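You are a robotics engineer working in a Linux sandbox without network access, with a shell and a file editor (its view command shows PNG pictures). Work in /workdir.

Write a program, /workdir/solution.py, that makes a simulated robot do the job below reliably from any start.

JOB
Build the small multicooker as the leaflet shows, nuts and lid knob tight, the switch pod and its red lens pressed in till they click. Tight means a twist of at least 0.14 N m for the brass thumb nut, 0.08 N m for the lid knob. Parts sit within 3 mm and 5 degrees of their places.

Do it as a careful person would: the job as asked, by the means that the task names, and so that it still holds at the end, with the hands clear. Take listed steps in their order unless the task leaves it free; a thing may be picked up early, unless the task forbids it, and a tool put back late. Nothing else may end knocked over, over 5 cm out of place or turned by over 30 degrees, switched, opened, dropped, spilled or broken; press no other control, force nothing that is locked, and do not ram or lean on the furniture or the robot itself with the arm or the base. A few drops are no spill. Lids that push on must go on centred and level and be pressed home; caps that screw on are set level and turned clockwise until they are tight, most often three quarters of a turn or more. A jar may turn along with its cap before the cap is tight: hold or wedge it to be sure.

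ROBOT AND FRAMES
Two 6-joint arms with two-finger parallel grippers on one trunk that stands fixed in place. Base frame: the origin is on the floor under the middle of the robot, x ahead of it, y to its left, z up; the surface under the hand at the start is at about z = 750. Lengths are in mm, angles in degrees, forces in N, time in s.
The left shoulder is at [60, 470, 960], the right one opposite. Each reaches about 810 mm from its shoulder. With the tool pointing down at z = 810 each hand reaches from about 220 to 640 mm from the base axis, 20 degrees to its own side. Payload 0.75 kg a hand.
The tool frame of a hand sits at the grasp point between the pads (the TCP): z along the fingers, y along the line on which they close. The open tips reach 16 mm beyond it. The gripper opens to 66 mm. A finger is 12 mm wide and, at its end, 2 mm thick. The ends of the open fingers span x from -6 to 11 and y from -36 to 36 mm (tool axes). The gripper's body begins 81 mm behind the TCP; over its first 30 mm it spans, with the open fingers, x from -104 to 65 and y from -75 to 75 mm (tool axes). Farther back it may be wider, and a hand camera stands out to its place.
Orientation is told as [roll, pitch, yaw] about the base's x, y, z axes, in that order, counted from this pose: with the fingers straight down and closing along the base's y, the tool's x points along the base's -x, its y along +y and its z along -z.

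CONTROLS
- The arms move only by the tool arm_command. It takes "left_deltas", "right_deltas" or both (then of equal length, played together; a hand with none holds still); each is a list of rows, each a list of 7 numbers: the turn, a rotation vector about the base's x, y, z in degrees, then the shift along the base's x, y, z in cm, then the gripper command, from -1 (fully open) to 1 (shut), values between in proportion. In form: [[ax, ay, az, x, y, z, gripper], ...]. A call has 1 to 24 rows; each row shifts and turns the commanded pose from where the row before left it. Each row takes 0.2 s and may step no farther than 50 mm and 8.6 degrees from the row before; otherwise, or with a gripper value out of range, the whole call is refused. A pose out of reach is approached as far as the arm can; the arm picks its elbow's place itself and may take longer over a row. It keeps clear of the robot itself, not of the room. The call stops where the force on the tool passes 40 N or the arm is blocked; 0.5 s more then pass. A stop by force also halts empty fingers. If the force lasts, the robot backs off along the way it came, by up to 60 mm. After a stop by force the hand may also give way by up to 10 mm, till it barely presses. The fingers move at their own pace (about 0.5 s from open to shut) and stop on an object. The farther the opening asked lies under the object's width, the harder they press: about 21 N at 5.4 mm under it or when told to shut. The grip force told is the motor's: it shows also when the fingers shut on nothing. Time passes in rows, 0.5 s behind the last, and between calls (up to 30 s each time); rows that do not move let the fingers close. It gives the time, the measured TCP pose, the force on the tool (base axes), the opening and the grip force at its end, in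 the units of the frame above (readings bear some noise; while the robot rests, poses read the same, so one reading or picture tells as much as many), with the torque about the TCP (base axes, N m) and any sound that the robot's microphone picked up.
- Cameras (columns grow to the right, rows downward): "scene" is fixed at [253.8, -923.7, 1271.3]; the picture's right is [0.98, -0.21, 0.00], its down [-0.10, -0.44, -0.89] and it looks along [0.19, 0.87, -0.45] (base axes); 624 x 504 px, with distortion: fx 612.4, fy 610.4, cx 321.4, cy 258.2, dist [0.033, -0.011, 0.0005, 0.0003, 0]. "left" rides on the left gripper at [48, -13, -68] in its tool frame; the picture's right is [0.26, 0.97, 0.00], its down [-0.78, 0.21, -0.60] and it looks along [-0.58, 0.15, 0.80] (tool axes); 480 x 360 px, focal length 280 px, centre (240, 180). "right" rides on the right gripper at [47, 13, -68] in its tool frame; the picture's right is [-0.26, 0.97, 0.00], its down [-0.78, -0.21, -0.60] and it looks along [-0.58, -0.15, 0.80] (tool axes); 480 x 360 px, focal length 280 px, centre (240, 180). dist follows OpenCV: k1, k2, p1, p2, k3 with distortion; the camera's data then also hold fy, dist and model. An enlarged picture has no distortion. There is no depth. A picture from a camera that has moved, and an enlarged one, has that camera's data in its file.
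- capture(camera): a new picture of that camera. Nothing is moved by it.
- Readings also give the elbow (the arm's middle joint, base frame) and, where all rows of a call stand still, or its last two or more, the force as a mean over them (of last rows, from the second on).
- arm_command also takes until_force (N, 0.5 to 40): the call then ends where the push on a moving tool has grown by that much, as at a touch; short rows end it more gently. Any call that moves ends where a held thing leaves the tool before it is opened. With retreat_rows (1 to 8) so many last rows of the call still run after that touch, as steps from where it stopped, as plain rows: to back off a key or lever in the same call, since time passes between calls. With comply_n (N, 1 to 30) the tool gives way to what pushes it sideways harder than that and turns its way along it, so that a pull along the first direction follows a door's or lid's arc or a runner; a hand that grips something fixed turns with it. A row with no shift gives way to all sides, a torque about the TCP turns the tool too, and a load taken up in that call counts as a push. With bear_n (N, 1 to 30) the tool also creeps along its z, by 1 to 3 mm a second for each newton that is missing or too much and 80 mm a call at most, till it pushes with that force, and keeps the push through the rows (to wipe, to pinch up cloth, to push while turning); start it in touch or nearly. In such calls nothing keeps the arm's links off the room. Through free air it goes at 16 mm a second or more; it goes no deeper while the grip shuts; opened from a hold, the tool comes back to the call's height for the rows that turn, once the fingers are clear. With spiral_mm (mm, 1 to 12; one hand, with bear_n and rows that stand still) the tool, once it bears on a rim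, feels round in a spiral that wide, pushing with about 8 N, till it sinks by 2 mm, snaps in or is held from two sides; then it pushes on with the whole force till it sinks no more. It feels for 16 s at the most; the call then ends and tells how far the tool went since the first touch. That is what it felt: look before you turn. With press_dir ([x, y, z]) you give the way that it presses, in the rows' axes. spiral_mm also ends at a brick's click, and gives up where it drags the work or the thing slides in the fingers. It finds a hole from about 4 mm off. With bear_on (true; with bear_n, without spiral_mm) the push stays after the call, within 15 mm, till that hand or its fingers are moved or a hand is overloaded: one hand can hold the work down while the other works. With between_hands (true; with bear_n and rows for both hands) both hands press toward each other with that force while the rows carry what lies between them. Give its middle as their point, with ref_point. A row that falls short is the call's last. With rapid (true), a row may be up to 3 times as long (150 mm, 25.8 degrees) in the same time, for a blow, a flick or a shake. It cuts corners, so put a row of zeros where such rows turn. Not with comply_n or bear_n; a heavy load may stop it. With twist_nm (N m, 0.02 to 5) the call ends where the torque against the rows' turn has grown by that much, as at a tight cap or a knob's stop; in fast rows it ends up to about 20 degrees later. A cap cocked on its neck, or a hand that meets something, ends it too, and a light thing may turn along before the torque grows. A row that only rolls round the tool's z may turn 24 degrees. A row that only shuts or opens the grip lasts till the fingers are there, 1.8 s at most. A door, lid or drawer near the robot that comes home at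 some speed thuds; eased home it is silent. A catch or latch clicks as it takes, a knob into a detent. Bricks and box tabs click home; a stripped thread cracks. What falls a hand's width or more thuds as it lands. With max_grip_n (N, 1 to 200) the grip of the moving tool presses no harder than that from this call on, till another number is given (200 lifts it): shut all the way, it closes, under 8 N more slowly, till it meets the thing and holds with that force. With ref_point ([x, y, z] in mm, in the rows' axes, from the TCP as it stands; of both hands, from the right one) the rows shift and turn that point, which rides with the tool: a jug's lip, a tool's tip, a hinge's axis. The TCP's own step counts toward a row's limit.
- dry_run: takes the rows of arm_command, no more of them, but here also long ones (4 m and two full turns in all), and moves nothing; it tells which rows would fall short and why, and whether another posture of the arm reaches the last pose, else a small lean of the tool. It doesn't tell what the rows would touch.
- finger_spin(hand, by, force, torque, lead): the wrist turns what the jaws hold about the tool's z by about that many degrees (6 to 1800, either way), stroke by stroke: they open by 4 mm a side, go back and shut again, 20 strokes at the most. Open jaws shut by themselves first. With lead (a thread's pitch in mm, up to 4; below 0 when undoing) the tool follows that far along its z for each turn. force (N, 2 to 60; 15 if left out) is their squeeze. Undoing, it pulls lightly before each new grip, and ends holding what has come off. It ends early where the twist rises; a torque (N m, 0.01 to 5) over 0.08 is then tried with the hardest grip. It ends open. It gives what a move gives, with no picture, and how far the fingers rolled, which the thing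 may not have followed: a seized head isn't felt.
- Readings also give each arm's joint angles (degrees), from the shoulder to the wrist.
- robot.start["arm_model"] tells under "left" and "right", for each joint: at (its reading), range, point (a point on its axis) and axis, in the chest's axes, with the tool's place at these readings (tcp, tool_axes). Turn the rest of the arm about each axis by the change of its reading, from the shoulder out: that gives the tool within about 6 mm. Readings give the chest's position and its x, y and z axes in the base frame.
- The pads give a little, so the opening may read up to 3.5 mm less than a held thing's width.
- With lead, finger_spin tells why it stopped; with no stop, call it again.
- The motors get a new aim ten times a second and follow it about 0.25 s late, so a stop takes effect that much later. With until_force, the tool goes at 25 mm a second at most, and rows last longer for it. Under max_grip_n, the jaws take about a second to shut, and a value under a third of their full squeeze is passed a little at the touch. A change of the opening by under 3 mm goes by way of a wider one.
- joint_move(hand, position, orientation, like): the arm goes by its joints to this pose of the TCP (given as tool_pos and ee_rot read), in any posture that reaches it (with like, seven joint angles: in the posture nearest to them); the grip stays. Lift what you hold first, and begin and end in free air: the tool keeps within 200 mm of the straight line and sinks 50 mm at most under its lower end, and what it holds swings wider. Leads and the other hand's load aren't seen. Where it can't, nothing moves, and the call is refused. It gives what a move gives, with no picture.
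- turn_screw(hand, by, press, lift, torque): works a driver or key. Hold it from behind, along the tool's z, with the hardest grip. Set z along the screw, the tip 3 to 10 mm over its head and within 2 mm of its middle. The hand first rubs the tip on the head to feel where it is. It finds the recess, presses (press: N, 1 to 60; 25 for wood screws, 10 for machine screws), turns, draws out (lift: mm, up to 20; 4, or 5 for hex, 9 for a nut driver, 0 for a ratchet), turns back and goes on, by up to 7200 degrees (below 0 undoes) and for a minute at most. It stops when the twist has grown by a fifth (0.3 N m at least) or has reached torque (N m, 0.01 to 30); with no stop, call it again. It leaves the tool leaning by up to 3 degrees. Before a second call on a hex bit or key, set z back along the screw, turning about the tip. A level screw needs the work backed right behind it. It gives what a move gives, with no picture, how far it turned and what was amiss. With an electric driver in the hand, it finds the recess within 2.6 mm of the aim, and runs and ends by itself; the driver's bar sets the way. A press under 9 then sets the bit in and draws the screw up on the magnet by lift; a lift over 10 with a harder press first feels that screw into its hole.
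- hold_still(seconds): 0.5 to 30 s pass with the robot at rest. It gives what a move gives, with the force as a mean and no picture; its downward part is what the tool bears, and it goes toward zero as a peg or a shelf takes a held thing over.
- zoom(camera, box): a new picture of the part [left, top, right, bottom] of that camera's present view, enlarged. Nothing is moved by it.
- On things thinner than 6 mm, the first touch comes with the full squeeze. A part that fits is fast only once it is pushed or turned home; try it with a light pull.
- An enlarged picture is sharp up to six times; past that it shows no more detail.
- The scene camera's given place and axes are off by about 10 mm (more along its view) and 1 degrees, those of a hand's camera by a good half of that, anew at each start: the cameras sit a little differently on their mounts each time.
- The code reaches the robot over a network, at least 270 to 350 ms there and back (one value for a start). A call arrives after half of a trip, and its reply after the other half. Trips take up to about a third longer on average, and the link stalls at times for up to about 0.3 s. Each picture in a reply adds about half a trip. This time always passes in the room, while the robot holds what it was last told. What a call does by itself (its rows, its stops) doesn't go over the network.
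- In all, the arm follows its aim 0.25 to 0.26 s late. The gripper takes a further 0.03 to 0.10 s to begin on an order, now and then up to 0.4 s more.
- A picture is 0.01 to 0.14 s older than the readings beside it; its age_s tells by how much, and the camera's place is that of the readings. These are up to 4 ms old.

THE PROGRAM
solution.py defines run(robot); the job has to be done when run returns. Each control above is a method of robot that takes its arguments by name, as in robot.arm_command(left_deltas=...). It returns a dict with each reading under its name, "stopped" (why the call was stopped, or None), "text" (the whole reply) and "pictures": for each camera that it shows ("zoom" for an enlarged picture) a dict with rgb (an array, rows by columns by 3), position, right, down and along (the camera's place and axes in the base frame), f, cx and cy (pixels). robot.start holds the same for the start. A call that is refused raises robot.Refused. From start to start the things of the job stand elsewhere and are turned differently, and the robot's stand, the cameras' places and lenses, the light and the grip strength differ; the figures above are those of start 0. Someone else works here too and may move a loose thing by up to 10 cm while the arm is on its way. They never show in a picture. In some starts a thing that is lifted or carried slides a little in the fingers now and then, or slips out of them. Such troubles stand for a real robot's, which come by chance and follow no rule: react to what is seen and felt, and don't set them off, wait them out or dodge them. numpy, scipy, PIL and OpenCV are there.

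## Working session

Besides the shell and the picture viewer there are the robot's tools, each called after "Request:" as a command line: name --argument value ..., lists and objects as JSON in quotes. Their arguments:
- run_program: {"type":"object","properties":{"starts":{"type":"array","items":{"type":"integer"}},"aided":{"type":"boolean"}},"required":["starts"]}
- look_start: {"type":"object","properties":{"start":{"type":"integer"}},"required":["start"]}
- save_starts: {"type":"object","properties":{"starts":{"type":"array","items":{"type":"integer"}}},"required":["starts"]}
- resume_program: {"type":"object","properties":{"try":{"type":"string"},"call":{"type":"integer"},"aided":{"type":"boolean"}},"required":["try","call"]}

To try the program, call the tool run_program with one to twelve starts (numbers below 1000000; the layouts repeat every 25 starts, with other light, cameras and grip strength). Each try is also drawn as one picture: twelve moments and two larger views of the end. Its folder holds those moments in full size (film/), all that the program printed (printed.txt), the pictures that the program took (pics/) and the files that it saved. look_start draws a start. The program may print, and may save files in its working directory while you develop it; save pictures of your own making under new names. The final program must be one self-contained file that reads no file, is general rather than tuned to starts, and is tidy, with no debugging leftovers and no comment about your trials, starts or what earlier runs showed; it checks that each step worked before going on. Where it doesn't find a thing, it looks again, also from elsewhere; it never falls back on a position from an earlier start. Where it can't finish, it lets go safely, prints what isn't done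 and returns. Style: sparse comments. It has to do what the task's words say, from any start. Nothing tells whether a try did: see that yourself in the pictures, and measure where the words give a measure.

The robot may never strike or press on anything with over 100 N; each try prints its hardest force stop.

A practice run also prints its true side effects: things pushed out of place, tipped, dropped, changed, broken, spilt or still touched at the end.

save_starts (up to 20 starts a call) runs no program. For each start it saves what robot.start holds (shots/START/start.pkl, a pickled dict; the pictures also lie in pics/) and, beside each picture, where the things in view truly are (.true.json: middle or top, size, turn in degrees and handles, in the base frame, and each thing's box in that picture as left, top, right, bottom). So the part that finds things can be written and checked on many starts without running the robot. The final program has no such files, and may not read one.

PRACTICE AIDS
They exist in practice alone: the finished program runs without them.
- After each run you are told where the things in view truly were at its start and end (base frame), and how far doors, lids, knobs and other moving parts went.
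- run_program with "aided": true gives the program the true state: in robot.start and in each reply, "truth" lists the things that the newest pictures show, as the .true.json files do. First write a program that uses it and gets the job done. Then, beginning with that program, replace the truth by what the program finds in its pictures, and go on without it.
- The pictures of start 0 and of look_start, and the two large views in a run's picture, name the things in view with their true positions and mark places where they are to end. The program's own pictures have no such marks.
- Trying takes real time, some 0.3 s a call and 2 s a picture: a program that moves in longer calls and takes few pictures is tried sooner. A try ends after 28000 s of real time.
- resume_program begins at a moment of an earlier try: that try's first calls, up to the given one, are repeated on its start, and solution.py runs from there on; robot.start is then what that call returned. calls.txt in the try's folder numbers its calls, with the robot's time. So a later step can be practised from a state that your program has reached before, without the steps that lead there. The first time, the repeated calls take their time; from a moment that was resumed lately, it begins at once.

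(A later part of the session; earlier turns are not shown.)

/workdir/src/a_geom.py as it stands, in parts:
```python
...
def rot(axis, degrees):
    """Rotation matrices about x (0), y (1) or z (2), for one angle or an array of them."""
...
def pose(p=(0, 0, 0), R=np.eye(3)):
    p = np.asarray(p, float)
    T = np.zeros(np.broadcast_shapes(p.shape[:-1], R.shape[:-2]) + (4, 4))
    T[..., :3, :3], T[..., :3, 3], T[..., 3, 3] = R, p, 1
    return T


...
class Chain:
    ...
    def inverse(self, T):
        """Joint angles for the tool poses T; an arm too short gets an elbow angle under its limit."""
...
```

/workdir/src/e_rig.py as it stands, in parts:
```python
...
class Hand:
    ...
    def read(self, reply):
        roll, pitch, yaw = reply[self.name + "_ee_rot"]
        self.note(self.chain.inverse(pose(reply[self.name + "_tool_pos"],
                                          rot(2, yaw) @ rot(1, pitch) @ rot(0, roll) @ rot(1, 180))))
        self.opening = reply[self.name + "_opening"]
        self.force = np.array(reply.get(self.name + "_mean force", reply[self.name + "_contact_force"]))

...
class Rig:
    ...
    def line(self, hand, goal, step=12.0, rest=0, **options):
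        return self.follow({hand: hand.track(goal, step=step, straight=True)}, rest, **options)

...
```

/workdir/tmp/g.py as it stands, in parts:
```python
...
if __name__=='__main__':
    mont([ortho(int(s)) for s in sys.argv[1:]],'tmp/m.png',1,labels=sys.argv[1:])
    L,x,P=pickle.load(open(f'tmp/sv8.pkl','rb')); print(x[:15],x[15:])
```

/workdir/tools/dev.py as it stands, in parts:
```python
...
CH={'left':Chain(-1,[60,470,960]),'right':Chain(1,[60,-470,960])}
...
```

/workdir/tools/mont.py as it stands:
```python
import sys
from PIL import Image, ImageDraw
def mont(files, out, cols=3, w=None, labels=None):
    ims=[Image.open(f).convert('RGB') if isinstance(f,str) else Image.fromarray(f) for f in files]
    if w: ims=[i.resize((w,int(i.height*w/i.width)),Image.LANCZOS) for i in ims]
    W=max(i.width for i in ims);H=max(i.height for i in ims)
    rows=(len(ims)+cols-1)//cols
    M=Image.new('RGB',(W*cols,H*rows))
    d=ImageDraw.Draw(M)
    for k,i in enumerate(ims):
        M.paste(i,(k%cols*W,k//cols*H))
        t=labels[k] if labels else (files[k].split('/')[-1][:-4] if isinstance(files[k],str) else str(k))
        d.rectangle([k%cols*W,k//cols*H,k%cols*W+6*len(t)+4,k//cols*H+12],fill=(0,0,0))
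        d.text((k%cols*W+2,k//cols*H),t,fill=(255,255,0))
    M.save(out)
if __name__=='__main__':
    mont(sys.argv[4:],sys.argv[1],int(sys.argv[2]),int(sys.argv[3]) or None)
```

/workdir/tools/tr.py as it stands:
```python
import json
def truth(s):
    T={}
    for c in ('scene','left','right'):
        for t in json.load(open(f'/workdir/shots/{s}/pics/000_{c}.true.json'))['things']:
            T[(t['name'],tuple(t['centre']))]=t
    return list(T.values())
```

```bash
cd /workdir && cat src/d_view.py src/e_rig.py src/f_parts.py
```

```text
# ---------------------------------------------------------------- fitting shapes to pictures

class View:
    """A picture, the pose of its camera and the shapes (with poses) that may hide things in it."""

    def __init__(self, picture, camera, screens=()):
        self.rgb = picture["rgb"].astype(np.float32)
        self.f, self.middle = picture["f"], np.array([picture["cx"], picture["cy"]])
        self.camera, self.screens = camera, list(screens)
        self.gy, self.gx = np.gradient(blur(self.rgb, 0.8), axis=(0, 1))
        self.faint = 1.2 + 0.012 * blur(self.rgb.mean(2), 2.0)
        self.fields = {}

    def project(self, points):
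        p = apply(inv(self.camera), points)
        return p[..., :2] * (self.f / np.maximum(p[..., 2:], 1.0)) + self.middle

    def rays(self, uv):
        return np.concatenate([(uv - self.middle) / self.f, np.ones(uv.shape[:-1] + (1,))], -1) @ self.camera[:3, :3].T

    def on_plane(self, uv, z):
        d = self.rays(uv)
        return self.camera[:3, 3] + d * ((z - self.camera[2, 3]) / np.minimum(d[..., 2], -1e-3))[..., None]

    def frames(self, uv, border=3):
        return np.all((uv > border) & (uv < np.array(self.rgb.shape[1::-1]) - border), -1)

    def shows(self, points, others=()):
        shown = self.frames(self.project(points))
        for shape, T in self.screens + list(others):
            index = np.nonzero(shown)[0]
            back = inv(T)
            shown[index] = ~shape.blocks(apply(back, points[index]), apply(back, self.camera[:3, 3]))
        return shown

    def lines(self, shape, T, others=()):
        """Those of the shape's lines, in its own frame, that this picture shows."""
        found = shape.lines(apply(inv(T), self.camera[:3, 3]), T[2, :3])
        return found[self.shows(apply(T, found[:, 6:9]), others)]

    def scale(self, point):
        return self.f / max((point - self.camera[:3, 3]) @ self.camera[:3, 2], 20.0)

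    def field(self, level):
        """Harmonics of the edges' directions, spread over about 2 ** level pixels."""
        if level not in self.fields:
            a, b = np.sum(self.gx ** 2 - self.gy ** 2, 2), np.sum(2 * self.gx * self.gy, 2)
            size, angle = np.hypot(a, b), np.arctan2(b, a)
            rows, cols = np.indices(size.shape)
            at, across = np.dstack([cols, rows]) + 0.5, np.dstack([np.cos(angle / 2), np.sin(angle / 2)])
            crest = (size >= sample(size, at + across)) & (size >= sample(size, at - across))
            strength = crest * size / (size + (2 * self.faint) ** 2)
            waves = np.dstack([wave(k * angle) * strength for k in (1, 2) for wave in (np.cos, np.sin)])
            for k in range(5):
                self.fields[k] = blur(waves.astype(np.float32), 2.0 ** k) * (1.25 * 2 ** k)
        return self.fields[level]

    def support(self, lines, poses, level):
        """For each of the poses, the length of the lines that lies on edges, and their whole length."""
        uv = self.project(apply(poses, lines[:, :3]))
        run = self.project(apply(poses, lines[:, :3] + lines[:, 3:6])) - uv
        angle, length = 2 * np.arctan2(run[..., 0], -run[..., 1]), norm(run)
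        waves = sample(self.field(level), uv)
        agree = sum(waves[..., i] * wave(k * angle) for i, (k, wave) in enumerate(itertools.product((1, 2), (np.cos, np.sin))))
        return np.sum(np.minimum(agree, 1) * length * self.frames(uv), -1), length.sum(-1)

    def probe(self, lines, T, pivot, reach):
        """Looks across the lines for edges: the edges' offsets and strengths, how the lines move with T, their lengths."""
        points = apply(T, lines[:, :3])
        uv = self.project(points)
        run = self.project(apply(T, lines[:, :3] + lines[:, 3:6])) - uv
        across = unit(run)[:, ::-1] * [1, -1]
        steps = np.arange(-np.ceil(reach) - 1, np.ceil(reach) + 1.1, 0.7)
        at = uv[:, None] + steps[:, None] * across[:, None]
        gx, gy, (nx, ny) = sample(self.gx, at), sample(self.gy, at), across.T[:, :, None, None]
        rise = gx * nx + gy * ny
        size, askew = norm(rise), norm(gx * ny - gy * nx)
        lighter = np.sign(np.sum((self.project(apply(T, lines[:, :3] + lines[:, 9:])) - uv) * across, 1))
        contrary = (rise[:, 1:-1].sum(2) * (lighter * (norm(lines[:, 9:]) > 0.5))[:, None]) < 0
        low, mid, high = size[:, :-2], size[:, 1:-1], size[:, 2:]
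        crest = (mid > low) & (mid >= high) & (askew[:, 1:-1] < 0.5 * mid)
        offsets = steps[1:-1] + 0.35 * (low - high) / np.minimum(low - 2 * mid + high, -1e-6) * crest
        strength = crest * mid / sample(self.faint, uv)[:, None]
        strength = np.where(contrary, np.minimum(0.2 * strength, 0.7), strength)
        best = np.argsort(-strength, 1)[:, :5]
        local = apply(inv(self.camera), points)
        slope = np.c_[across, -np.sum(across * local[:, :2], 1) / local[:, 2]] * (self.f / local[:, 2:]) @ self.camera[:3, :3].T
        return (np.take_along_axis(offsets, best, 1), np.take_along_axis(strength, best, 1),
                np.c_[np.radians(np.cross(points - pivot, slope)), slope], norm(run))


class Fit:
    """A pose found for a shape, its covariance, the share of its lines that lie on edges and their length in pixels."""

    def __init__(self, T, spread, share, length):
        self.T, self.spread, self.share, self.length = T, spread, share, length


def refine(shape, views, T, guess, spread, others=(), reach=1.5):
    """Draws the pose T onto the edges within `reach` mm, held by the covariance `spread` about `guess`."""
    prior, info, share, length = np.linalg.inv(spread), np.zeros((6, 6)), 0.0, 0.0
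    for wide in (reach, reach / 2, 0.0):
        parts = []
        for view in views:
            lines, scale = view.lines(shape, T, others), view.scale(apply(T, shape.centre))
            if len(lines) > 3:
                floor = np.hypot(0.55, 0.1 * scale)
                width = min(max(0.6 * wide * scale, floor), 12)
                parts.append(view.probe(lines, T, T[:3, 3], 2.5 * width) + (np.tile([width, floor], (len(lines), 1)),))
        if not parts:
            return Fit(T, spread, 0.0, 0.0)
        offsets, strength, J, lengths, widths = (np.concatenate(p) for p in zip(*parts))
        clear = strength ** 2 / (strength ** 2 + 2)
        appeal = clear * np.sqrt(strength / (strength.max(1, keepdims=True) + 1e-6))
        weight = np.minimum(lengths / (6 * widths[:, 1]), 1)
        step, off = np.zeros(6), gap(guess, T)
        for shrink in (1, 1, 0.8, 0.6, 0.5, 0.5):
            width = np.maximum(widths[:, 0] * shrink, widths[:, 1])
            miss = offsets - (J @ step)[:, None]
            near = np.exp(-0.5 * (miss / width[:, None]) ** 2)
            belief = appeal * near / (np.sum(appeal * near, 1, keepdims=True) + 0.15) * (weight / width ** 2)[:, None]
            info = J.T @ (J * belief.sum(1)[:, None])
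            step += np.linalg.solve(info + prior, J.T @ np.sum(belief * miss, 1) - prior @ (off + step))
        T = nudged(T, step)
        hit = np.max(clear * np.exp(-0.25 * (miss / widths[:, 1:]) ** 2), 1)
        share, length = np.sum(hit * lengths) / lengths.sum(), lengths.sum()
    return Fit(T, np.linalg.inv(info + prior), share, length)


def spread_of(turn, shift, R=np.eye(3)):
    """A pose's covariance from its turns and shifts about and along the axes R."""
    axes = np.kron(np.eye(2), R)
    return axes @ np.diag(np.square(np.r_[np.broadcast_to(turn, 3), np.broadcast_to(shift, 3)])) @ axes.T


# ---------------------------------------------------------------- the arms

PLAY = np.array([0.29, 0.65, 0.46, 0.12, 0.11, 0.3])
FULL_OPEN = 66.0


class Hand:
    """One arm. Poses given to it and told by it are true ones, not readings."""

    def __init__(self, rig, name):
        self.rig, self.name = rig, name
        self.chain = rig.cal.chains[name]
        self.q = None
        self.lead = np.zeros(6)
        self.drift = np.eye(4)
        self.width = FULL_OPEN
        self.held = None

    def read(self, reply):
        roll, pitch, yaw = reply[self.name + "_ee_rot"]
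        self.note(self.chain.inverse(pose(reply[self.name + "_tool_pos"],
                                          rot(2, yaw) @ rot(1, pitch) @ rot(0, roll) @ rot(1, 180))))
        self.opening = reply[self.name + "_opening"]
        self.force = np.array(reply.get(self.name + "_mean force", reply[self.name + "_contact_force"]))

    def note(self, q):
        if self.q is not None:
            self.lead -= q - self.q
        self.q = q

    @property
    def tool(self):
        return self.drift @ self.rig.cal.tool(self.name, self.q)

    def readings_for(self, T):
        """The joint readings at which the tool truly has the poses T."""
        q = self.chain.inverse(inv(self.drift) @ T)
        return q - self.rig.cal.joint_errors(self.name, q.reshape(-1, 6)[-1])

    def reaches(self, T, spare=0.0):
        q = self.readings_for(T)
        return np.all((q > JOINT_LOW + spare) & (q < JOINT_HIGH - spare), axis=-1)

    def track(self, goal, start=None, step=45.0, straight=False):
        """Joint readings, one for each row, from `start` to the true pose `goal`."""
        q0 = self.q if start is None else start
        share = np.linspace(0, 1, 25)[:, None]
        if straight:
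            origin = self.drift @ self.rig.cal.tool(self.name, q0)
            way = self.readings_for(np.array([nudged(origin, s * gap(origin, goal)) for s in share[:, 0]]))
            way += (1 - share) * (q0 - way[0])
        else:
            way = q0 + share * (self.readings_for(goal) - q0)
        poses = self.chain.forward(way)
        turns = Rotation.from_matrix(poses[1:, :3, :3] @ np.swapaxes(poses[:-1, :3, :3], 1, 2)).magnitude()
        cost = np.maximum(norm(np.diff(poses[:, :3, 3], axis=0)) / step, np.degrees(turns) / min(7.2, 1 + step / 3))
        cost = np.r_[0, np.cumsum(cost + 1e-6)]
        marks = np.linspace(0, cost[-1], int(np.ceil(cost[-1])) + 1)[1:]
        return np.stack([np.interp(marks, cost, way[:, j]) for j in range(6)], -1)

    def rows_for(self, way):
        """Rows that lead the joints along `way`, each joint's play being taken up as it turns."""
        command, lead, rows = self.q + self.lead, np.clip(self.lead, -PLAY, PLAY), []
        anchor, last = self.q.copy(), self.chain.forward(command)
        for q in way:
            moved = np.abs(q - anchor) > 0.035
            lead = np.where(moved, PLAY * np.sign(q - anchor), lead)
            anchor = np.where(moved, q, anchor)
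            command = anchor + lead
            goal = self.chain.forward(command)
            step = gap(last, goal)
            parts = int(max(norm(step[:3]) / 8.5, norm(step[3:]) / 49.5)) + 1
            rows += [self.row(step / parts)] * parts
            last = goal
        return rows, command, lead

    def row(self, step=np.zeros(6)):
        return [float(v) for v in (*step[:3], *step[3:] / 10, 1 - 2 * self.width / FULL_OPEN)]


class Rig:
    """The robot: moves the hands and takes located pictures."""

    def __init__(self, robot):
        self.robot = robot
        model = robot.start["arm_model"]
        chest = np.round(robot.start["chest position"])
        self.cal = Calibration({name: Chain(side, chest + model[name]["point"][1])
                                for name, side in (("left", -1), ("right", 1))})
        self.hands = {name: Hand(self, name) for name in ("left", "right")}
        self.take(robot.start)

    def take(self, reply):
        self.reply = reply
        for hand in self.hands.values():
            hand.read(reply)
        return reply

    def send(self, rows, **options):
        """Plays the rows of each hand; returns why that was cut short, or None."""
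        count = max(len(r) for r in rows.values())
        rows = {hand: r + [hand.row()] * (count - len(r)) for hand, r in rows.items()}
        for first in range(0, count, 24):
            self.take(self.robot.arm_command(**{hand.name + "_deltas": r[first:first + 24] for hand, r in rows.items()},
                                             **options))
            if self.reply["stopped"]:
                return self.reply["stopped"]
        return None

    def follow(self, ways, rest=0, **options):
        """Leads each hand along its joint readings."""
        plans = {hand: hand.rows_for(way) for hand, way in ways.items()}
        before = {hand: hand.q for hand in ways}
        stopped = self.send({hand: plan[0] + [hand.row()] * rest for hand, plan in plans.items()}, **options)
        for hand, (_, command, lead) in plans.items():
            hand.lead = np.clip(command - hand.q, -1.3 * PLAY, 1.3 * PLAY)
            sure = (np.abs(hand.q - before[hand]) > 0.25) & (np.abs(hand.q - ways[hand][-1]) < 3 * PLAY + 0.5)
            hand.lead = np.where(sure, 0.25 * hand.lead + 0.75 * lead, hand.lead)
        return stopped

    def line(self, hand, goal, step=12.0, rest=0, **options):
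        return self.follow({hand: hand.track(goal, step=step, straight=True)}, rest, **options)

    def set_fingers(self, hand, width, **options):
        hand.width = float(np.clip(width, 0, FULL_OPEN))
        return self.send({hand: [hand.row()]}, **options)

    def shoot(self, hand, box=None):
        """A picture and the joint readings that go with it."""
        if box is None:
            picture = self.robot.capture(camera=hand.name)["pictures"][hand.name]
        else:
            picture = self.robot.zoom(camera=hand.name, box=[float(v) for v in box])["pictures"]["zoom"]
        axes = Rotation.from_matrix(np.array([picture[k] for k in ("right", "down", "along")]).T).as_matrix()
        hand.note(hand.chain.inverse(pose(picture["position"], axes) @ inv(MOUNTS[hand.name])))
        return picture

    def locate(self, hand, picture, learn=True):
        """Corrects the hand's pose by the grid in the picture; tells whether that could be done."""
        camera = self.cal.locate(hand.name, hand.q, picture, learn)
        if camera is not None:
            hand.drift = camera @ inv(self.cal.camera(hand.name, hand.q)[0])
        return camera is not None


# ---------------------------------------------------------------- the parts
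# Each shape stands on z = 0 as it does in the cooker; the pod's side is toward -x.

BLUE, WOOD, BRASS, RED, PINK, GREEN, PALE, STEEL, DARK = range(9)
POSTS = [rot(2, a)[:2, 0] * 66.0 for a in (0, 120, 240)]


def mirrored(points):
    return [(x, side * y, z) for x, y, z in points for side in (1, -1)]


BASE = Shape(
    Turned(GREEN, [(77.0, 3.0), (85.5, 3.0, 1), (85.5, 18.0, 1), (79.0, 18.0), (79.0, 25.0), (77.0, 25.0)]),
    Turned(STEEL, [(0, 3.0), (77.0, 3.0), (77.0, 19.0), (15.3, 19.0), (15.3, 24.0), (13.6, 24.0), (13.6, 19.0), (0, 19.0)]),
    *[Turned(STEEL, [(0, 19.0), (3, 19.0), (3, 44.8), (1.8, 46.0), (0, 46.0)], at) for at in POSTS],
    *walls(GREEN, (-126.0, -91.0), (-28.5, 28.5), (10.6, 21.5), 2.0),
    box(GREEN, (-127.5, -80), (-29.7, 29.7), (3.5, 10.6)),
    Block(GREEN, mirrored([(x, y, z) for x in (-86.0, -79.1) for y, z in ((14.4, 18.0), (14.4, 24.5), (12.0, 27.0))])))
SPACER = Shape(Turned(PALE, [(3.5, 0, 1.2), (7.6, 0, 0.8), (7.6, 14, 0.8), (3.5, 14, 1.2)]))
SPRING = Shape(Turned(STEEL, [(9.4, 0), (11.6, 0), (11.6, 16), (9.4, 16)]))
PLATE = Shape(
    Turned(STEEL, [(18.0, 0), (48.0, 0), (48.0, 14, 1.0), (18.0, 14, 0.8)]),
    *[Turned(STEEL, [(3.6, 0), (9.2, 0), (9.2, 4.0), (3.6, 4.0)], at) for at in POSTS],
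    *[box(STEEL, (44, 61), (-7.0, 7.0), (0, 3.9), turn) for turn in (0, 120, 240)])
NUT = Shape(Turned(BRASS, [(4.0, 0), (8.8, 0), (9.7, 1.0), (9.7, 17.0), (8.8, 18), (4.0, 18), (3.1, 17.1), (3.1, 0.9)]))
THERMOSTAT = Shape(Turned(BRASS, [(0, 12.0), (16.0, 12.0), (16.0, 23.0, 0.8), (0, 23.5)]),
                   Turned(DARK, [(0, 0), (8.0, 0), (8.0, 12.0), (0, 12.0)]))
SHELL = Shape(
    Turned(PALE, [(80.0, 0), (83.0, 0), (83.0, 81.0), (80.0, 81.0)]),
    Turned(GREEN, [(73.5, 81.0), (84.5, 81.0), (84.5, 88), (73.5, 88)]),
    *walls(GREEN, (-21.0, 21.0), (86.0, 115.0), (30.0, 45.0), 2.0), box(GREEN, (-21.0, 21.0), (81, 115.0), (27.0, 30.0)),
    *walls(GREEN, (-31.0, 31.0), (-108.0, -86.1), (30.1, 45.1), 2.0), box(GREEN, (-31.0, 31.0), (-108.0, -81), (27.1, 30.1)))
POD = Shape(box(PALE, (-14.5, 14.5), (-24.6, 24.6), (0, 39.6)),
            Turned(PALE, [(7.4, 39.6), (9.4, 39.6), (9.4, 46), (7.4, 46)]),
            box(GREEN, (-20.0, -14.5), (-12.0, 12.0), (18.0, 25.0)))
LENS = Shape(Turned(RED, [(0, 0), (7.0, 0, 0.6), (7.0, 16.0), (6.0, 18.5), (3.5, 20.4), (0, 21)]))
POT = Shape(Turned(DARK, [(0, 0), (38.0, 0), (52.0, 10), (62.0, 25), (68.0, 45), (71.5, 76), (69.0, 76), (65.5, 45),
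                          (60, 26), (50, 12), (37, 3), (0, 3)]))
LID = Shape(Turned(STEEL, [(0, 0), (75.0, 0), (75.0, 2.0), (57, 11.0), (33, 18.0), (11.1, 21.0), (11.1, 32.0), (3, 32.0),
                           (3, 40), (2, 41), (0, 41)]))
KNOB = Shape(Turned(GREEN, [(3.3, 0), (11.0, 0), (11.0, 12.0), (16.6, 12.0), (16.6, 23.5), (15.0, 25), (0, 25), (0, 10), (3.3, 10)]))
CUP = Shape(*walls(STEEL, (-18, 18), (-12, 12), (2, 36), 2.0), box(STEEL, (-18, 18), (-12, 12), (0, 2)))
HOLDER = Shape(*walls(PINK, (-28, 28), (-8, 8), (2, 46), 2.0), box(PINK, (-28, 28), (-8, 8), (0, 2)))
PADDLE = Shape(
    Block(PALE, mirrored([(s * x, 4, z) for s in (1, -1) for x, z in ((17.0, 0), (23.0, 8.0), (23.0, 40.0), (8.0, 60.0))])),
    Block(PALE, mirrored([(s * x, 4, z) for s in (1, -1) for x, z in ((8.0, 60.0), (8.1, 131.0), (4.0, 135))])))

# The mat and what is fixed on it, about the place where the base is laid out.
MAT_LOW, MAT_HIGH = np.array([-175.5, -441.0]), np.array([183.5, 441.0])
MAT = Shape(box(BLUE, *zip(MAT_LOW, MAT_HIGH), (-12, 0)))
FIXTURES = Shape(
    Turned(WOOD, [(10.0, 0), (15.0, 0), (15.0, 14.0), (10.0, 14.0)], (-73.0, 172.0)),
    *[Turned(WOOD, [(0, 0), (2.5, 0), (2.5, 12.0), (0, 12.0)], (-135.0, y)) for y in (142.0, 190.0, 238.0)],
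    *walls(WOOD, (141.0, 159.0), (-28.0, 28.0), (0, 25.0), 4.0))


def fingers(opening, grown=0.0):
    """Both fingers in the tool's frame; a grown pair serves to mask them in pictures."""
    blade = [(-2.3, 0, 16), (7.7, 0, 16), (-2.3, 1.5, 16), (7.7, 1.5, 16), (17.2, 22, -30), (-18, 22, -30),
             (22.3, 6.7, -55), (-26.5, 6.7, -55), (22.3, 27, -55), (-26.5, 27, -55)]
    knuckle = [(x, y, z) for x, z in ((16, -33), (30, -42), (33, -58), (0, -58)) for y in (5, 28)]
    pieces = [np.array(p, float) for p in ([blade, knuckle] if grown else [blade])]
    pieces = [p + grown * np.sign(p - p[:4].mean(0) + [0, 0, 1]) + [0, opening / 2, 0] for p in pieces]
    return Shape(*[Block(DARK, p * [1, side, 1]) for p in pieces for side in (1, -1)])


def hand_balls(side, opening):
    """Balls (x, y, z, radius) in the tool's frame that cover the hand with some room to spare."""
    balls = []
    for z in (15, 12, 8, 3, -4, -13, -25, -38, -52, -66):
        back = 16 - z
        radius = min(0.8 + 0.17 * back, 11)
        low, high = -2.3 - 0.34 * min(back, 70) + radius, 7.7 + 0.21 * back + 8 * (z < -30) - radius
        for x in np.linspace(low, high, 3):
            balls += [(x, s * (opening / 2 + 0.095 * back + radius), z, radius + 0.06 * back) for s in (1, -1)]
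    balls += [(-2, y, -88, 30) for y in range(-56, 57, 28)]
    balls += [(51, 13 * side, -79, 19), (30, 10 * side, -88, 18), (-5, 0, -120, 40), (-3, 0, -160, 38), (0, 0, -200, 40)]
    balls += [(x, y, z, 22) for x, z in ((-98, -111), (-77, -121), (-52, -124)) for y in (-11, 11)]
    return np.array(balls, float)
```

```bash
cd /workdir && for f in tools/build.py tools/dev.py tools/draw.py tools/tune.py tools/x2.py tools/x4.py tmp/l10.py; do echo "#### $f"; cat $f; done; ls tmp runs
```

```text
#### tools/build.py
import sys,glob
src=''.join(open(f).read() for f in sorted(glob.glob('/workdir/src/*.py')))
for extra in sys.argv[1:]: src+='\n\n'+open(extra).read()
open('/workdir/solution.py','w').write(src)
compile(src,'solution.py','exec'); print(len(src.splitlines()),'lines')
#### tools/dev.py
import sys,pickle,json,glob,os
sys.path.insert(0,'/workdir/tools')
for _f in sorted(glob.glob('/workdir/src/*.py')): exec(compile(open(_f).read(),_f,'exec'))
np.set_printoptions(suppress=True,precision=2,linewidth=200)
from mont import mont
from tr import truth
CH={'left':Chain(-1,[60,470,960]),'right':Chain(1,[60,-470,960])}
def picq(h,p): return CH[h].inverse(pose(p['position'],Rotation.from_matrix(np.array([p['right'],p['down'],p['along']]).T).as_matrix())@inv(MOUNTS[h]))
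exec(open('/workdir/tools/draw.py').read())
exec(open('/workdir/tools/tune.py').read())
#### tools/draw.py
def overlay(view,items,others=(),k=2,gamma=0.8,crop=None):
    im=cv2.resize((255*(view.rgb/255)**gamma).astype(np.uint8),None,fx=k,fy=k,interpolation=cv2.INTER_CUBIC)
    cols=[(255,0,0),(255,255,0),(255,0,255),(0,255,255),(255,128,0)]
    for n,(sh,T) in enumerate(items):
        L=view.lines(sh,T,list(others)+[it for m,it in enumerate(items) if m!=n])
        a=view.project(apply(T,L[:,:3]-0.15*L[:,3:6]))*k-.5; b=view.project(apply(T,L[:,:3]+0.15*L[:,3:6]))*k-.5
        for p,q in zip(a,b): cv2.line(im,tuple((p*16).astype(int).tolist()),tuple((q*16).astype(int).tolist()),cols[n%5],1,cv2.LINE_AA,4)
    if crop is not None:
        c=view.project(np.array(crop[0]))*k; w,h=crop[1]*k,crop[1]*k*3//4
        x0=int(np.clip(c[0]-w//2,0,im.shape[1]-w)); y0=int(np.clip(c[1]-h//2,0,im.shape[0]-h)); im=im[y0:y0+h,x0:x0+w]
    return np.ascontiguousarray(im)
#### tools/tune.py
import inspect
from scipy.spatial import cKDTree
def coarse(shape,views,T,spread,n=1500,level=None,others=()):
    rng=np.random.default_rng(0); L=np.linalg.cholesky(spread+1e-9*np.eye(6))
    lines=[v.lines(shape,T,others) for v in views]
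    for sc in (1,.5,.25):
        st=rng.normal(size=(n,6))@L.T*sc; st[0]=0
        P=pose(T[:3,3]+st[:,3:],Rotation.from_rotvec(st[:,:3],degrees=True).as_matrix()@T[:3,:3])
        s=0
        for v,l in zip(views,lines):
            if len(l)<3: continue
            lv=int(np.clip(np.round(np.log2(0.3*sc*np.sqrt(np.diag(spread)[3:].max())*v.scale(T[:3,3]))),0,4))
            a,b=v.support(l[::max(1,len(l)//200)],P,lv); s=s+a/b
        T=P[np.argmax(s)]
    return T
def tune(make,views,Ts,spreads,fixed=(),its=6,sig=1.0,others=None,start=None,wide=.5):
    par={k:p.default for k,p in inspect.signature(make).parameters.items()}; par.update(start or {}); p0=dict(par); names=[k for k in par if k not in fixed]
    G=list(Ts); Ts=list(Ts); n=len(names)
    for it in range(its):
        sh=make(**par); per=[make(**{**par,k:par[k]+.25}) for k in names]; rows=[]
        for k,v in enumerate(views):
            T=Ts[k]; L=v.lines(sh,T); sc=v.scale(apply(T,sh.centre)); fl=np.hypot(.55,.06*sc); w=min(max(fl,sc*wide*[1,.8,.6,.4,.2,0][min(it,5)]),10)
            if len(L)<4: continue
            off,st,J,ln=v.probe(L,T,T[:3,3],2.5*w); D=np.zeros((len(L),n))
            for j,s2 in enumerate(per):
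                L2=s2.lines(apply(inv(T),v.camera[:3,3]),T[2,:3]); key=lambda l:np.c_[l[:,:3],np.abs(unit(l[:,3:6]))]
                d,i=cKDTree(key(L2)).query(key(L)); dd=L2[i,:3]-L[:,:3]; t=unit(unit(L[:,3:6])+unit(L2[i,3:6])*np.sign(np.sum(L[:,3:6]*L2[i,3:6],1))[:,None]); dd-=t*np.sum(dd*t,1)[:,None]
                D[:,j]=np.sum(J[:,3:]*(dd@T[:3,:3].T),1)/.25*(norm(dd)<.6)
            F=np.zeros((len(L),n+6*len(views))); F[:,:n]=D; F[:,n+6*k:n+6*k+6]=J
            rows.append((off,st,F,np.minimum(ln/(4*fl),1),np.tile([w,fl],(len(L),1))))
        off,st,F,wt,wd=(np.concatenate(p) for p in zip(*rows))
        from scipy.linalg import block_diag
        prior=block_diag(np.eye(n)/sig**2,*[np.linalg.inv(s) for s in spreads]); x0=np.r_[[par[k]-p0[k] for k in names],np.concatenate([gap(g,t) for g,t in zip(G,Ts)])]
        ap=st**2/(st**2+2)*np.sqrt(st/(st.max(1,keepdims=True)+1e-6)); x=np.zeros(len(x0))
        for s in (1,1,.8,.7):
            w=np.maximum(wd[:,0]*s,wd[:,1]); m=off-(F@x)[:,None]; nr=np.exp(-.5*(m/w[:,None])**2)
            b=ap*nr/((ap*nr).sum(1,keepdims=True)+.15)*(wt/w**2)[:,None]; H=F.T@(F*b.sum(1)[:,None])+prior
            x+=np.linalg.solve(H,F.T@(b*m).sum(1)-prior@(x0+x))
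        for j,k in enumerate(names): par[k]+=x[j]
        Ts=[nudged(T,x[n+6*k:n+6*k+6]) for k,T in enumerate(Ts)]
    sd=np.sqrt(np.diag(np.linalg.inv(H)))
    print(make.__name__,', '.join(f'{k}={par[k]:.2f}'+('?' if sd[j]>.25 else '') for j,k in enumerate(names)))
    return make(**par),Ts,par
def camspread(v,T,a=.3,s=.5):
    A=np.eye(6); r=T[:3,3]-v.camera[:3,3]; A[3:,:3]=np.radians(np.cross(np.eye(3),r)).T
    return A@spread_of(a,s)@A.T
import re,ast
def tune_src(name,views,Ts,spreads,write=False,**k):
    src=open('/workdir/src/f_parts.py').read()
    node=[n for n in ast.parse(src).body if isinstance(n,ast.Assign) and getattr(n.targets[0],'id','')==name][0]
    text=ast.get_source_segment(src,node.value); lits=list(dict.fromkeys(re.findall(r'\d+\.\d+',text))); nm={l:'p'+l.replace('.','_') for l in lits}
    ns={}; exec('def %s_(%s): return %s'%(name,','.join(f'{nm[l]}={l}' for l in lits),re.sub(r'\d+\.\d+',lambda m:nm[m.group()],text)),globals(),ns)
    k['fixed']=[nm[l] for l in k.get('fixed',())]
    sh,Ts,par=tune(ns[name+'_'],views,Ts,spreads,**k)
    return sh,Ts,re.sub(r'\d+\.\d+',lambda m:'%.1f'%par[nm[m.group()]],text)
#### tools/x2.py
import pickle,time
LOG=[]
def viewpose(h,x,y,z,az,tilt):
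    sg=1 if h=='left' else -1
    return pose([x,sg*y,z],rot(2,sg*az)@rot(1,180-tilt)@rot(2,90))@inv(MOUNTS[h])
VIEWS=[(290,420,1050,5,22),(290,220,1060,0,22),(300,30,1040,-10,28),(500,150,1050,60,22),(560,480,1050,-70,15),(620,230,1040,-140,8),(600,480,1050,130,8)]
def calibrate(rig):
    shots=[]; H=rig.hands
    for a,b in[(0,2),(1,1),(2,0),(3,4),(5,6),(4,3),(6,5)]:
        rig.follow({H['left']:H['left'].track(viewpose('left',*VIEWS[a])),H['right']:H['right'].track(viewpose('right',*VIEWS[b]))},rest=1)
        for h in H.values():
            p=rig.shoot(h); shots.append((h.name,h.q,p)); LOG.append(dict(h=h.name,q=h.q,pic=p,tag='survey',opening=h.opening))
    print(rig.cal.begin(shots))
    rig.follow({h:h.track(pose([330,-h.chain.side*430,1000],tool_axes(0))) for h in H.values()})
def hop(rig,h,T,z=950):
    a=h.tool; w=[]; q=h.q
    for G,st in((shifted(a,[0,0,max(0,z-a[2,3])]),True),(shifted(T,[0,0,max(0,z-T[2,3])]),False),(T,True)):
        t=h.track(G,q,straight=st); w.append(t); q=t[-1]
    s=rig.follow({h:np.vstack(w)},rest=1)
    print(h.name,np.round(T[:3,3]),'err',np.round(gap(T,h.tool),1),s or '')
def snap(rig,h,tag,zoom=None,at=None):
    p=rig.shoot(h); ok=rig.locate(h,p); C=h.tool@rig.cal.mount(h.name)
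    LOG.append(dict(h=h.name,q=h.q,pic=p,tag=tag,T=C,ok=ok,opening=h.opening))
    if zoom:
        c=apply(inv(C),at); u=np.clip(c[:2]/c[2]*p['f']+[240,180],[240/zoom,180/zoom],[480-240/zoom,360-180/zoom])
        p=rig.shoot(h,[u[0]-240/zoom,u[1]-180/zoom,u[0]+240/zoom,u[1]+180/zoom])
        LOG.append(dict(h=h.name,q=h.q,pic=p,tag=tag+'_z',T=h.tool@rig.cal.mount(h.name),ok=ok,opening=h.opening))
def lookpose(rig,h,at,dist,yaw,lean,up=0):
    R=tool_axes(yaw,lean); M=rig.cal.mount(h.name); d=R@M[:3,:3]@unit(np.array([0,-up,1.]))
    return pose(np.array(at)-d*dist-R@M[:3,3],R)
def look(rig,h,tag,at,dist,yaw,lean,zoom=None,up=0.1,z=950):
    T=lookpose(rig,h,at,dist,yaw,lean,up)
    if not h.reaches(T): print('unreachable',tag,np.round(h.readings_for(T))); return
    hop(rig,h,T,z); snap(rig,h,tag,zoom,at)
def dump(rig): pickle.dump((LOG,rig.cal.x),open('log.pkl','wb'))
#### tools/x4.py
import pickle
def run(robot):
    rig=Rig(robot); L=rig.hands['left']; R=rig.hands['right']; rng=np.random.default_rng(0); D=[]
    CM={h:h.chain.forward(h.q) for h in (L,R)}
    def go(ways,tag):
        rows={}
        for h,way in ways.items():
            rows[h]=[]
            for q in way:
                G=h.chain.forward(q); rows[h].append(h.row(gap(CM[h],G))); CM[h]=G
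        rig.send(rows); r=rig.reply
        for h in ways: D.append(dict(h=h.name,tag=tag,C=CM[h],n=len(rows[h]),t=r['time_s'],**{k:r[h.name+'_'+k] for k in ('tool_pos','ee_rot','joint angles','contact_force','wrist_torque')}))
    for k,(p,lean) in enumerate((((330,330,960),0),((480,180,940),0),((520,130,930),0),((600,130,950),35))):
        Ts={h:pose(np.array(p)*[1,-h.chain.side,1],tool_axes(30*h.chain.side,lean)) for h in (L,R)}
        go({h:h.track(Ts[h],h.chain.inverse(CM[h]),step=40) for h in Ts},('hop',k))
        q0={h:h.chain.inverse(Ts[h]) for h in Ts}
        for i in range(45):
            go({h:[q0[h]+PLAY*rng.uniform(-2.2,2.2,6)] for h in Ts},('rand',k))
            if i%15==7:
                for j in range(2): go({h:[h.chain.inverse(CM[h])] for h in Ts},('rest',k))
                for h in Ts: rig.shoot(h); D.append(dict(h=h.name,tag=('pic',k),q=h.q))
        for dz,st in ((-25,12),(-6,3),(-3,3),(34,45),(-25,45),(-6,6),(-3,3)):
            for h in Ts: Ts[h]=shifted(Ts[h],[0,0,dz])
            go({h:h.track(Ts[h],h.chain.inverse(CM[h]),step=st,straight=True) for h in Ts},('line',k))
    pickle.dump(D,open('log.pkl','wb'))
#### tmp/l10.py
exec(open('/workdir/tools/dev.py').read())
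LOG,X=pickle.load(open('/workdir/runs/010_start0/log.pkl','rb')); cal=Calibration(CH); cal.x=X
FS=fingers(66,1.5)
def V(e): return View(e['pic'],e['T'],[(FS,e['T']@inv(cal.mount(e['h'])))])
def pairs(tag): return [(V(LOG[i]),V(LOG[i+1]),LOG[i]['ok']) for i in range(len(LOG)) if LOG[i]['tag']==tag]
OBJ={'spacer':('SPACER',(336,174,762),0),'spring':('SPRING',(495,175,762),0),'thermo':('THERMOSTAT',(387,153,762),0),'plate':('PLATE',(334,380,762),0),'shell':('SHELL',(535,328,762),0),'handle':('SHELL',(535,328,762),0),'base':('BASE',(450,29,762),0),'sock':('BASE',(450,29,762),0),'paddle':('PADDLE',(593,29,762),90),'nut':('NUT',(406,-258,762),0),'knob':('KNOB',(294,-154,762),0),'pot':('POT',(557,-160,762),0),'lid':('LID',(337,-390,762),0),'boss':('LID',(337,-390,762),0),'pod':('POD',(596,-304,762),78),'holder':('HOLDER',(613,-385,762),71),'cup':('CUP',(594,-439,750),-2),'wring':('FIXTURES',(450,29,762),0),'stand':('FIXTURES',(450,29,762),0)}
def fitall(tags,wide=4):
    name,p,yaw=OBJ[tags[0]]; sh=globals()[name]; P=sum((pairs(t) for t in tags),[]); T0=pose(p,rot(2,yaw))
    sp=spread_of([.05,.05,1],[wide,wide,.1]); vs=[a for a,b,ok in P if ok]
    T1=refine(sh,vs,coarse(sh,vs,T0,sp),T0,sp).T; out=[]
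    for a,b,ok in P:
        s=camspread(a,T1,.15 if ok else .4,.4 if ok else 1.5); f=refine(sh,[a,b],coarse(sh,[a,b],T1,s*3,500),T1,s,reach=.8); out.append((a,b,ok,f,s))
    return sh,T1,out
runs:
002_start0
003_start0
004_start2
005_start2
006_start2
007_start2
008_start0
008_start1
008_start10
008_start11
008_start2
008_start3
008_start4
008_start5
008_start6
008_start7
008_start8
008_start9
009_start2
009_start8
010_start0
010_start2
011_start2

tmp:
a.py
b.py
base.pkl
c.py
d.py
e.py
f.py
fits.pkl
g.py
l10.py
l6.pkl
l9.py
m.png
m1.png
m1.png.pkl
m2.png
m2.png.pkl
m3.png
matloc.py
mods.py
o1.txt
o2.txt
r.py
sv0.pkl
sv1.pkl
sv10.pkl
sv11.pkl
sv2.pkl
sv3.pkl
sv4.pkl
sv5.pkl
sv6.pkl
sv7.pkl
sv8.pkl
sv9.pkl
t.py
x1all.py
```

View /workdir/start0/pics/000_scene.png

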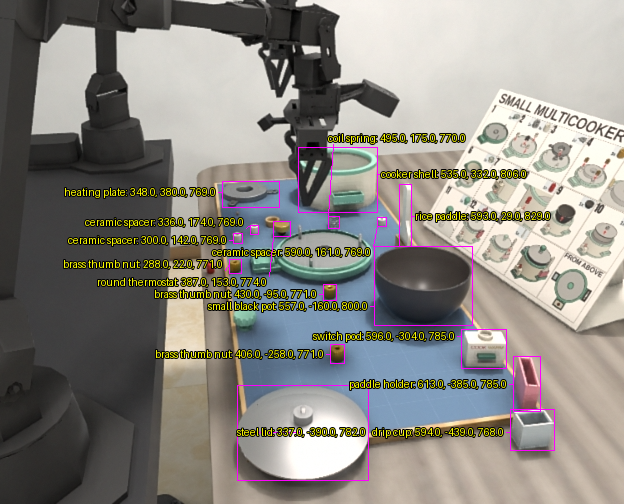

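```bash
cd /workdir && cat > tmp/fr.py <<'E'
exec(open('/workdir/tools/dev.py').read())
D=pickle.load(open('runs/011_start2/log.pkl','rb'))
print(D[0])
st=pickle.load(open('shots/2/start.pkl','rb')); print({k:v for k,v in st.items() if k not in('pictures','arm_model','text')}); print(st['arm_model'])
E
python tmp/fr.py; cat runs/011_start2/calls.txt | head -20
```

```text
{'h': 'left', 'tag': ('hop', 0), 'C': array([[ -0.87,   0.5 ,   0.  , 330.  ],
       [  0.5 ,   0.87,  -0.  , 330.  ],
       [ -0.  ,   0.  ,  -1.  , 960.  ],
       [  0.  ,   0.  ,   0.  ,   1.  ]]), 'n': 5, 't': 2.1, 'tool_pos': [329.3, 330.2, 961.2], 'ee_rot': [-0.9, 0.2, -29.9], 'joint angles': [26.8, -6.9, 0.0, 117.2, 0.9, 70.0, -3.4], 'contact_force': [3.0, -2.7, 0.8], 'wrist_torque': [0.06, 0.03, 0.07]}
{'stopped': None, 'time_s': 0.0, 'left_tool_pos': [318.9, 152.8, 1024.5], 'left_ee_rot': [0.9, 0.8, -0.2], 'left_contact_force': [-0.2, -0.3, 0.0], 'left_wrist_torque': [0.03, 0.0, 0.0], 'left_opening': 66.0, 'left_grasp_force': 0.0, 'left_joint angles': [50.8, 10.7, 0.0, 83.0, 0.0, 87.5, 50.5], 'left_elbow': [132.0, 383.0, 1241.0], 'right_tool_pos': [338.2, -99.7, 1000.7], 'right_ee_rot': [-1.0, 0.8, 0.2], 'right_contact_force': [0.3, 0.4, 0.4], 'right_wrist_torque': [0.01, -0.01, -0.01], 'right_opening': 65.9, 'right_grasp_force': 0.0, 'right_joint angles': [53.1, 22.1, 0.0, 70.7, 0.0, 88.5, 52.8], 'right_elbow': [159.4, -334.7, 1212.7], 'chest position': [0.1, -0.0, 959.8], 'chest axes': [[1.0, -0.0002, 0.0], [0.0002, 1.0, 0.0], [0.0, 0.0, 1.0]]}
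{'left': {'at': [50.75, 10.71, 0.0, 83.02, 0.05, 87.51, 50.52], 'range': [[-175.0, 175.0], [-104.0, 70.0], [0.0, 0.0], [2.0, 178.0], [-175.0, 175.0], [-105.0, 126.0], [-175.0, 175.0]], 'point': [[60.0, 470.0, -48.0], [60.0, 470.0, 0.0], [60.0, 470.0, 0.0], [132.3, 381.5, 283.7], [258.6, 227.0, 270.7], [321.7, 149.7, 264.2], [320.2, 151.4, 159.5]], 'axis': [[0.0, 0.0, -1.0], [0.7744, 0.6327, 0.0], [0.0, 0.0, 0.0], [0.7744, 0.6327, 0.0], [-0.6313, 0.7728, 0.065], [0.7744, 0.6327, -0.0008], [0.0143, -0.0162, 0.9998]], 'slides': [False, False, False, False, False, False, False], 'tcp': [318.9, 152.9, 64.5], 'tool_axes': [[-0.9999, 0.0031, 0.0135], [0.0034, 0.9999, 0.0161], [-0.0135, 0.0162, -0.9998]]}, 'right': {'at': [53.07, 22.14, 0.0, 70.68, 0.03, 88.49, 52.77], 'range': [[-175.0, 175.0], [-104.0, 70.0], [0.0, 0.0], [2.0, 178.0], [-175.0, 175.0], [-105.0, 126.0], [-175.0, 175.0]], 'point': [[60.0, -470.0, -48.1], [60.0, -470.0, 0.0], [60.0, -470.0, 0.0], [161.1, -335.5, 255.5], [281.1, -175.9, 245.6], [341.1, -96.0, 240.7], [339.6, -97.9, 136.0]], 'axis': [[0.0, 0.0, 1.0], [-0.7994, 0.6008, 0.0], [0.0, 0.0, 0.0], [-0.7994, 0.6008, 0.0], [0.6001, 0.7984, -0.049], [-0.7994, 0.6008, 0.0005], [-0.014, -0.0178, -0.9997]], 'slides': [False, False, False, False, False, False, False], 'tcp': [338.3, -99.6, 41.0], 'tool_axes': [[-0.9999, -0.0043, 0.0133], [-0.0045, 0.9998, -0.0177], [-0.0132, -0.0178, -0.9998]]}}
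1 2.1 s arm_command
2 3.2 s arm_command
3 4.3 s arm_command
4 5.4 s arm_command
5 6.4 s arm_command
6 7.5 s arm_command
7 8.5 s arm_command
8 9.6 s arm_command
9 10.6 s arm_command
10 11.6 s arm_command
11 12.7 s arm_command
12 13.0 s capture
13 13.5 s capture
14 14.8 s arm_command
15 15.8 s arm_command
16 17.0 s arm_command
17 18.1 s arm_command
18 19.2 s arm_command
19 20.2 s arm_command
20 21.3 s arm_command
```

```bash
cd /workdir && cat > tmp/fr.py <<'E'
exec(open('/workdir/tools/dev.py').read())
import matplotlib; matplotlib.use('Agg'); import matplotlib.pyplot as plt
D=pickle.load(open('runs/011_start2/log.pkl','rb'))
def tp(e):
    r,p,y=e['ee_rot']; return pose(e['tool_pos'],rot(2,y)@rot(1,p)@rot(0,r)@rot(1,180))
fig,ax=plt.subplots(4,6,figsize=(20,12))
for hi,h in enumerate(('left','right')):
    E=[e for e in D if e['h']==h and e['tag'][0]!='pic']
    q=np.array([np.delete(e['joint angles'],2) for e in E]); qi=np.array([CH[h].inverse(tp(e)) for e in E]); c=np.array([CH[h].inverse(e['C']) for e in E])
    k=np.array([e['tag'][1] for e in E]); tag=np.array([e['tag'][0] for e in E])
    print(h,'ik-joint mean',(qi-q).mean(0),'sd',(qi-q).std(0))
    for kk in range(4): print(kk,(qi-q)[k==kk].mean(0),(qi-q)[k==kk].std(0),'lead mean',(c-q)[(k==kk)&(tag=='rand')].mean(0))
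    for j in range(6):
        for kk in range(4):
            m=np.nonzero((k==kk)&(tag=='rand'))[0]; off=(c-q)[m,j].mean()
            ax[2*hi,j].plot(c[m,j]-q[m-1,j]-off,(q[m,j]-q[m-1,j]),'.'); ax[2*hi,j].grid(True)
            ax[2*hi+1,j].plot(c[m,j]-q[m-1,j]-off,(c[m,j]-q[m,j]),'.'); ax[2*hi+1,j].grid(True)
plt.tight_layout(); plt.savefig('tmp/m.png',dpi=70)
E
python tmp/fr.py
```

```text
Traceback (most recent call last):
  File "/workdir/tmp/fr.py", line 2, in <module>
    import matplotlib; matplotlib.use('Agg'); import matplotlib.pyplot as plt
    ^^^^^^^^^^^^^^^^^
ModuleNotFoundError: No module named 'matplotlib'
```

```bash
cd /workdir && cat > tools/plot.py <<'E'
class Fig:
    def __init__(s,r,c,w=260,h=220): s.r,s.c,s.w,s.h=r,c,w,h; s.d={}
    def add(s,i,j,x,y,line=False): s.d.setdefault((i,j),[]).append((np.asarray(x,float),np.asarray(y,float),line))
    def save(s,f):
        im=np.full((s.r*s.h,s.c*s.w,3),255,np.uint8); cols=[(200,0,0),(0,140,0),(0,0,220),(0,140,200),(160,0,160),(0,0,0),(120,120,0)]
        for (i,j),ss in s.d.items():
            X=np.concatenate([a[0] for a in ss]); Y=np.concatenate([a[1] for a in ss]); x0,x1,y0,y1=X.min(),X.max()+1e-9,Y.min(),Y.max()+1e-9
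            P=lambda x,y:(int(j*s.w+8+(x-x0)/(x1-x0)*(s.w-16)),int(i*s.h+s.h-16-(y-y0)/(y1-y0)*(s.h-32)))
            cv2.rectangle(im,P(x0,y0),P(x1,y1),(200,200,200))
            if x0<0<x1: cv2.line(im,P(0,y0),P(0,y1),(180,180,180))
            if y0<0<y1: cv2.line(im,P(x0,0),P(x1,0),(180,180,180))
            cv2.putText(im,'x %.3g..%.3g y %.3g..%.3g'%(x0,x1,y0,y1),(j*s.w+6,i*s.h+12),0,.38,(0,0,0),1,cv2.LINE_AA)
            for n,(x,y,l) in enumerate(ss):
                for k in range(len(x)):
                    cv2.circle(im,P(x[k],y[k]),2,cols[n%7],-1)
                    if l and k: cv2.line(im,P(x[k-1],y[k-1]),P(x[k],y[k]),cols[n%7],1,cv2.LINE_AA)
        cv2.imwrite(f,im)
E
echo "exec(open('/workdir/tools/plot.py').read())" >> tools/dev.py
cat > tmp/fr.py <<'E'
exec(open('/workdir/tools/dev.py').read())
D=pickle.load(open('runs/011_start2/log.pkl','rb'))
def tp(e):
    r,p,y=e['ee_rot']; return pose(e['tool_pos'],rot(2,y)@rot(1,p)@rot(0,r)@rot(1,180))
F=Fig(4,6)
for hi,h in enumerate(('left','right')):
    E=[e for e in D if e['h']==h and e['tag'][0]!='pic']
    q=np.array([np.delete(e['joint angles'],2) for e in E]); qi=np.array([CH[h].inverse(tp(e)) for e in E]); c=np.array([CH[h].inverse(e['C']) for e in E])
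    k=np.array([e['tag'][1] for e in E]); tag=np.array([e['tag'][0] for e in E])
    print(h,'ik-joint mean',(qi-q).mean(0),'sd',(qi-q).std(0))
    for kk in range(4): print(kk,(qi-q)[k==kk].mean(0),(qi-q)[k==kk].std(0),'lead mean',(c-q)[(k==kk)&(tag=='rand')].mean(0))
    for j in range(6):
        for kk in range(4):
            m=np.nonzero((k==kk)&(tag=='rand'))[0]; off=(c-q)[m,j].mean()
            F.add(2*hi,j,c[m,j]-q[m-1,j]-off,(q[m,j]-q[m-1,j]))
            F.add(2*hi+1,j,c[m,j]-q[m-1,j]-off,(c[m,j]-q[m,j]))
F.save('tmp/m.png')
E
python tmp/fr.py
```

```text
left ik-joint mean [ 0.01 -0.12  0.17 -0.   -0.09  0.04] sd [0.04 0.06 0.11 0.05 0.08 0.05]
0 [ 0.   -0.1   0.12 -0.   -0.07  0.04] [0.04 0.03 0.04 0.05 0.05 0.05] lead mean [ 0.67  0.23  0.22 -1.02 -0.94  1.06]
1 [ 0.01 -0.12  0.16 -0.   -0.09  0.05] [0.04 0.04 0.06 0.04 0.05 0.04] lead mean [ 0.38 -0.57 -0.23 -0.89 -0.21  0.56]
2 [ 0.01 -0.17  0.26 -0.01 -0.14  0.05] [0.03 0.08 0.15 0.04 0.1  0.04] lead mean [ 0.31 -0.96  0.18 -0.88 -0.26  0.27]
3 [ 0.   -0.1   0.15  0.01 -0.08  0.04] [0.04 0.04 0.07 0.06 0.06 0.08] lead mean [ 0.26 -0.84 -0.32 -1.53 -0.14  1.36]
right ik-joint mean [-0.   -0.13  0.18  0.   -0.11  0.04] sd [0.04 0.07 0.11 0.05 0.08 0.06]
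0 [ 0.   -0.09  0.12  0.02 -0.07  0.03] [0.04 0.04 0.04 0.04 0.05 0.05] lead mean [ 0.64  0.22  0.72 -1.27 -1.4   1.16]
1 [ 0.   -0.12  0.17 -0.   -0.09  0.04] [0.03 0.04 0.06 0.04 0.06 0.05] lead mean [ 0.38 -0.6   0.27 -1.03 -0.66  0.59]
2 [ 0.   -0.19  0.28  0.   -0.16  0.04] [0.03 0.09 0.15 0.04 0.11 0.04] lead mean [ 0.38 -1.06  0.61 -1.03 -0.57  0.36]
3 [-0.01 -0.1   0.15 -0.01 -0.1   0.05] [0.03 0.04 0.06 0.06 0.07 0.08] lead mean [ 0.39 -0.89 -0.04 -1.96 -0.45  1.95]
```

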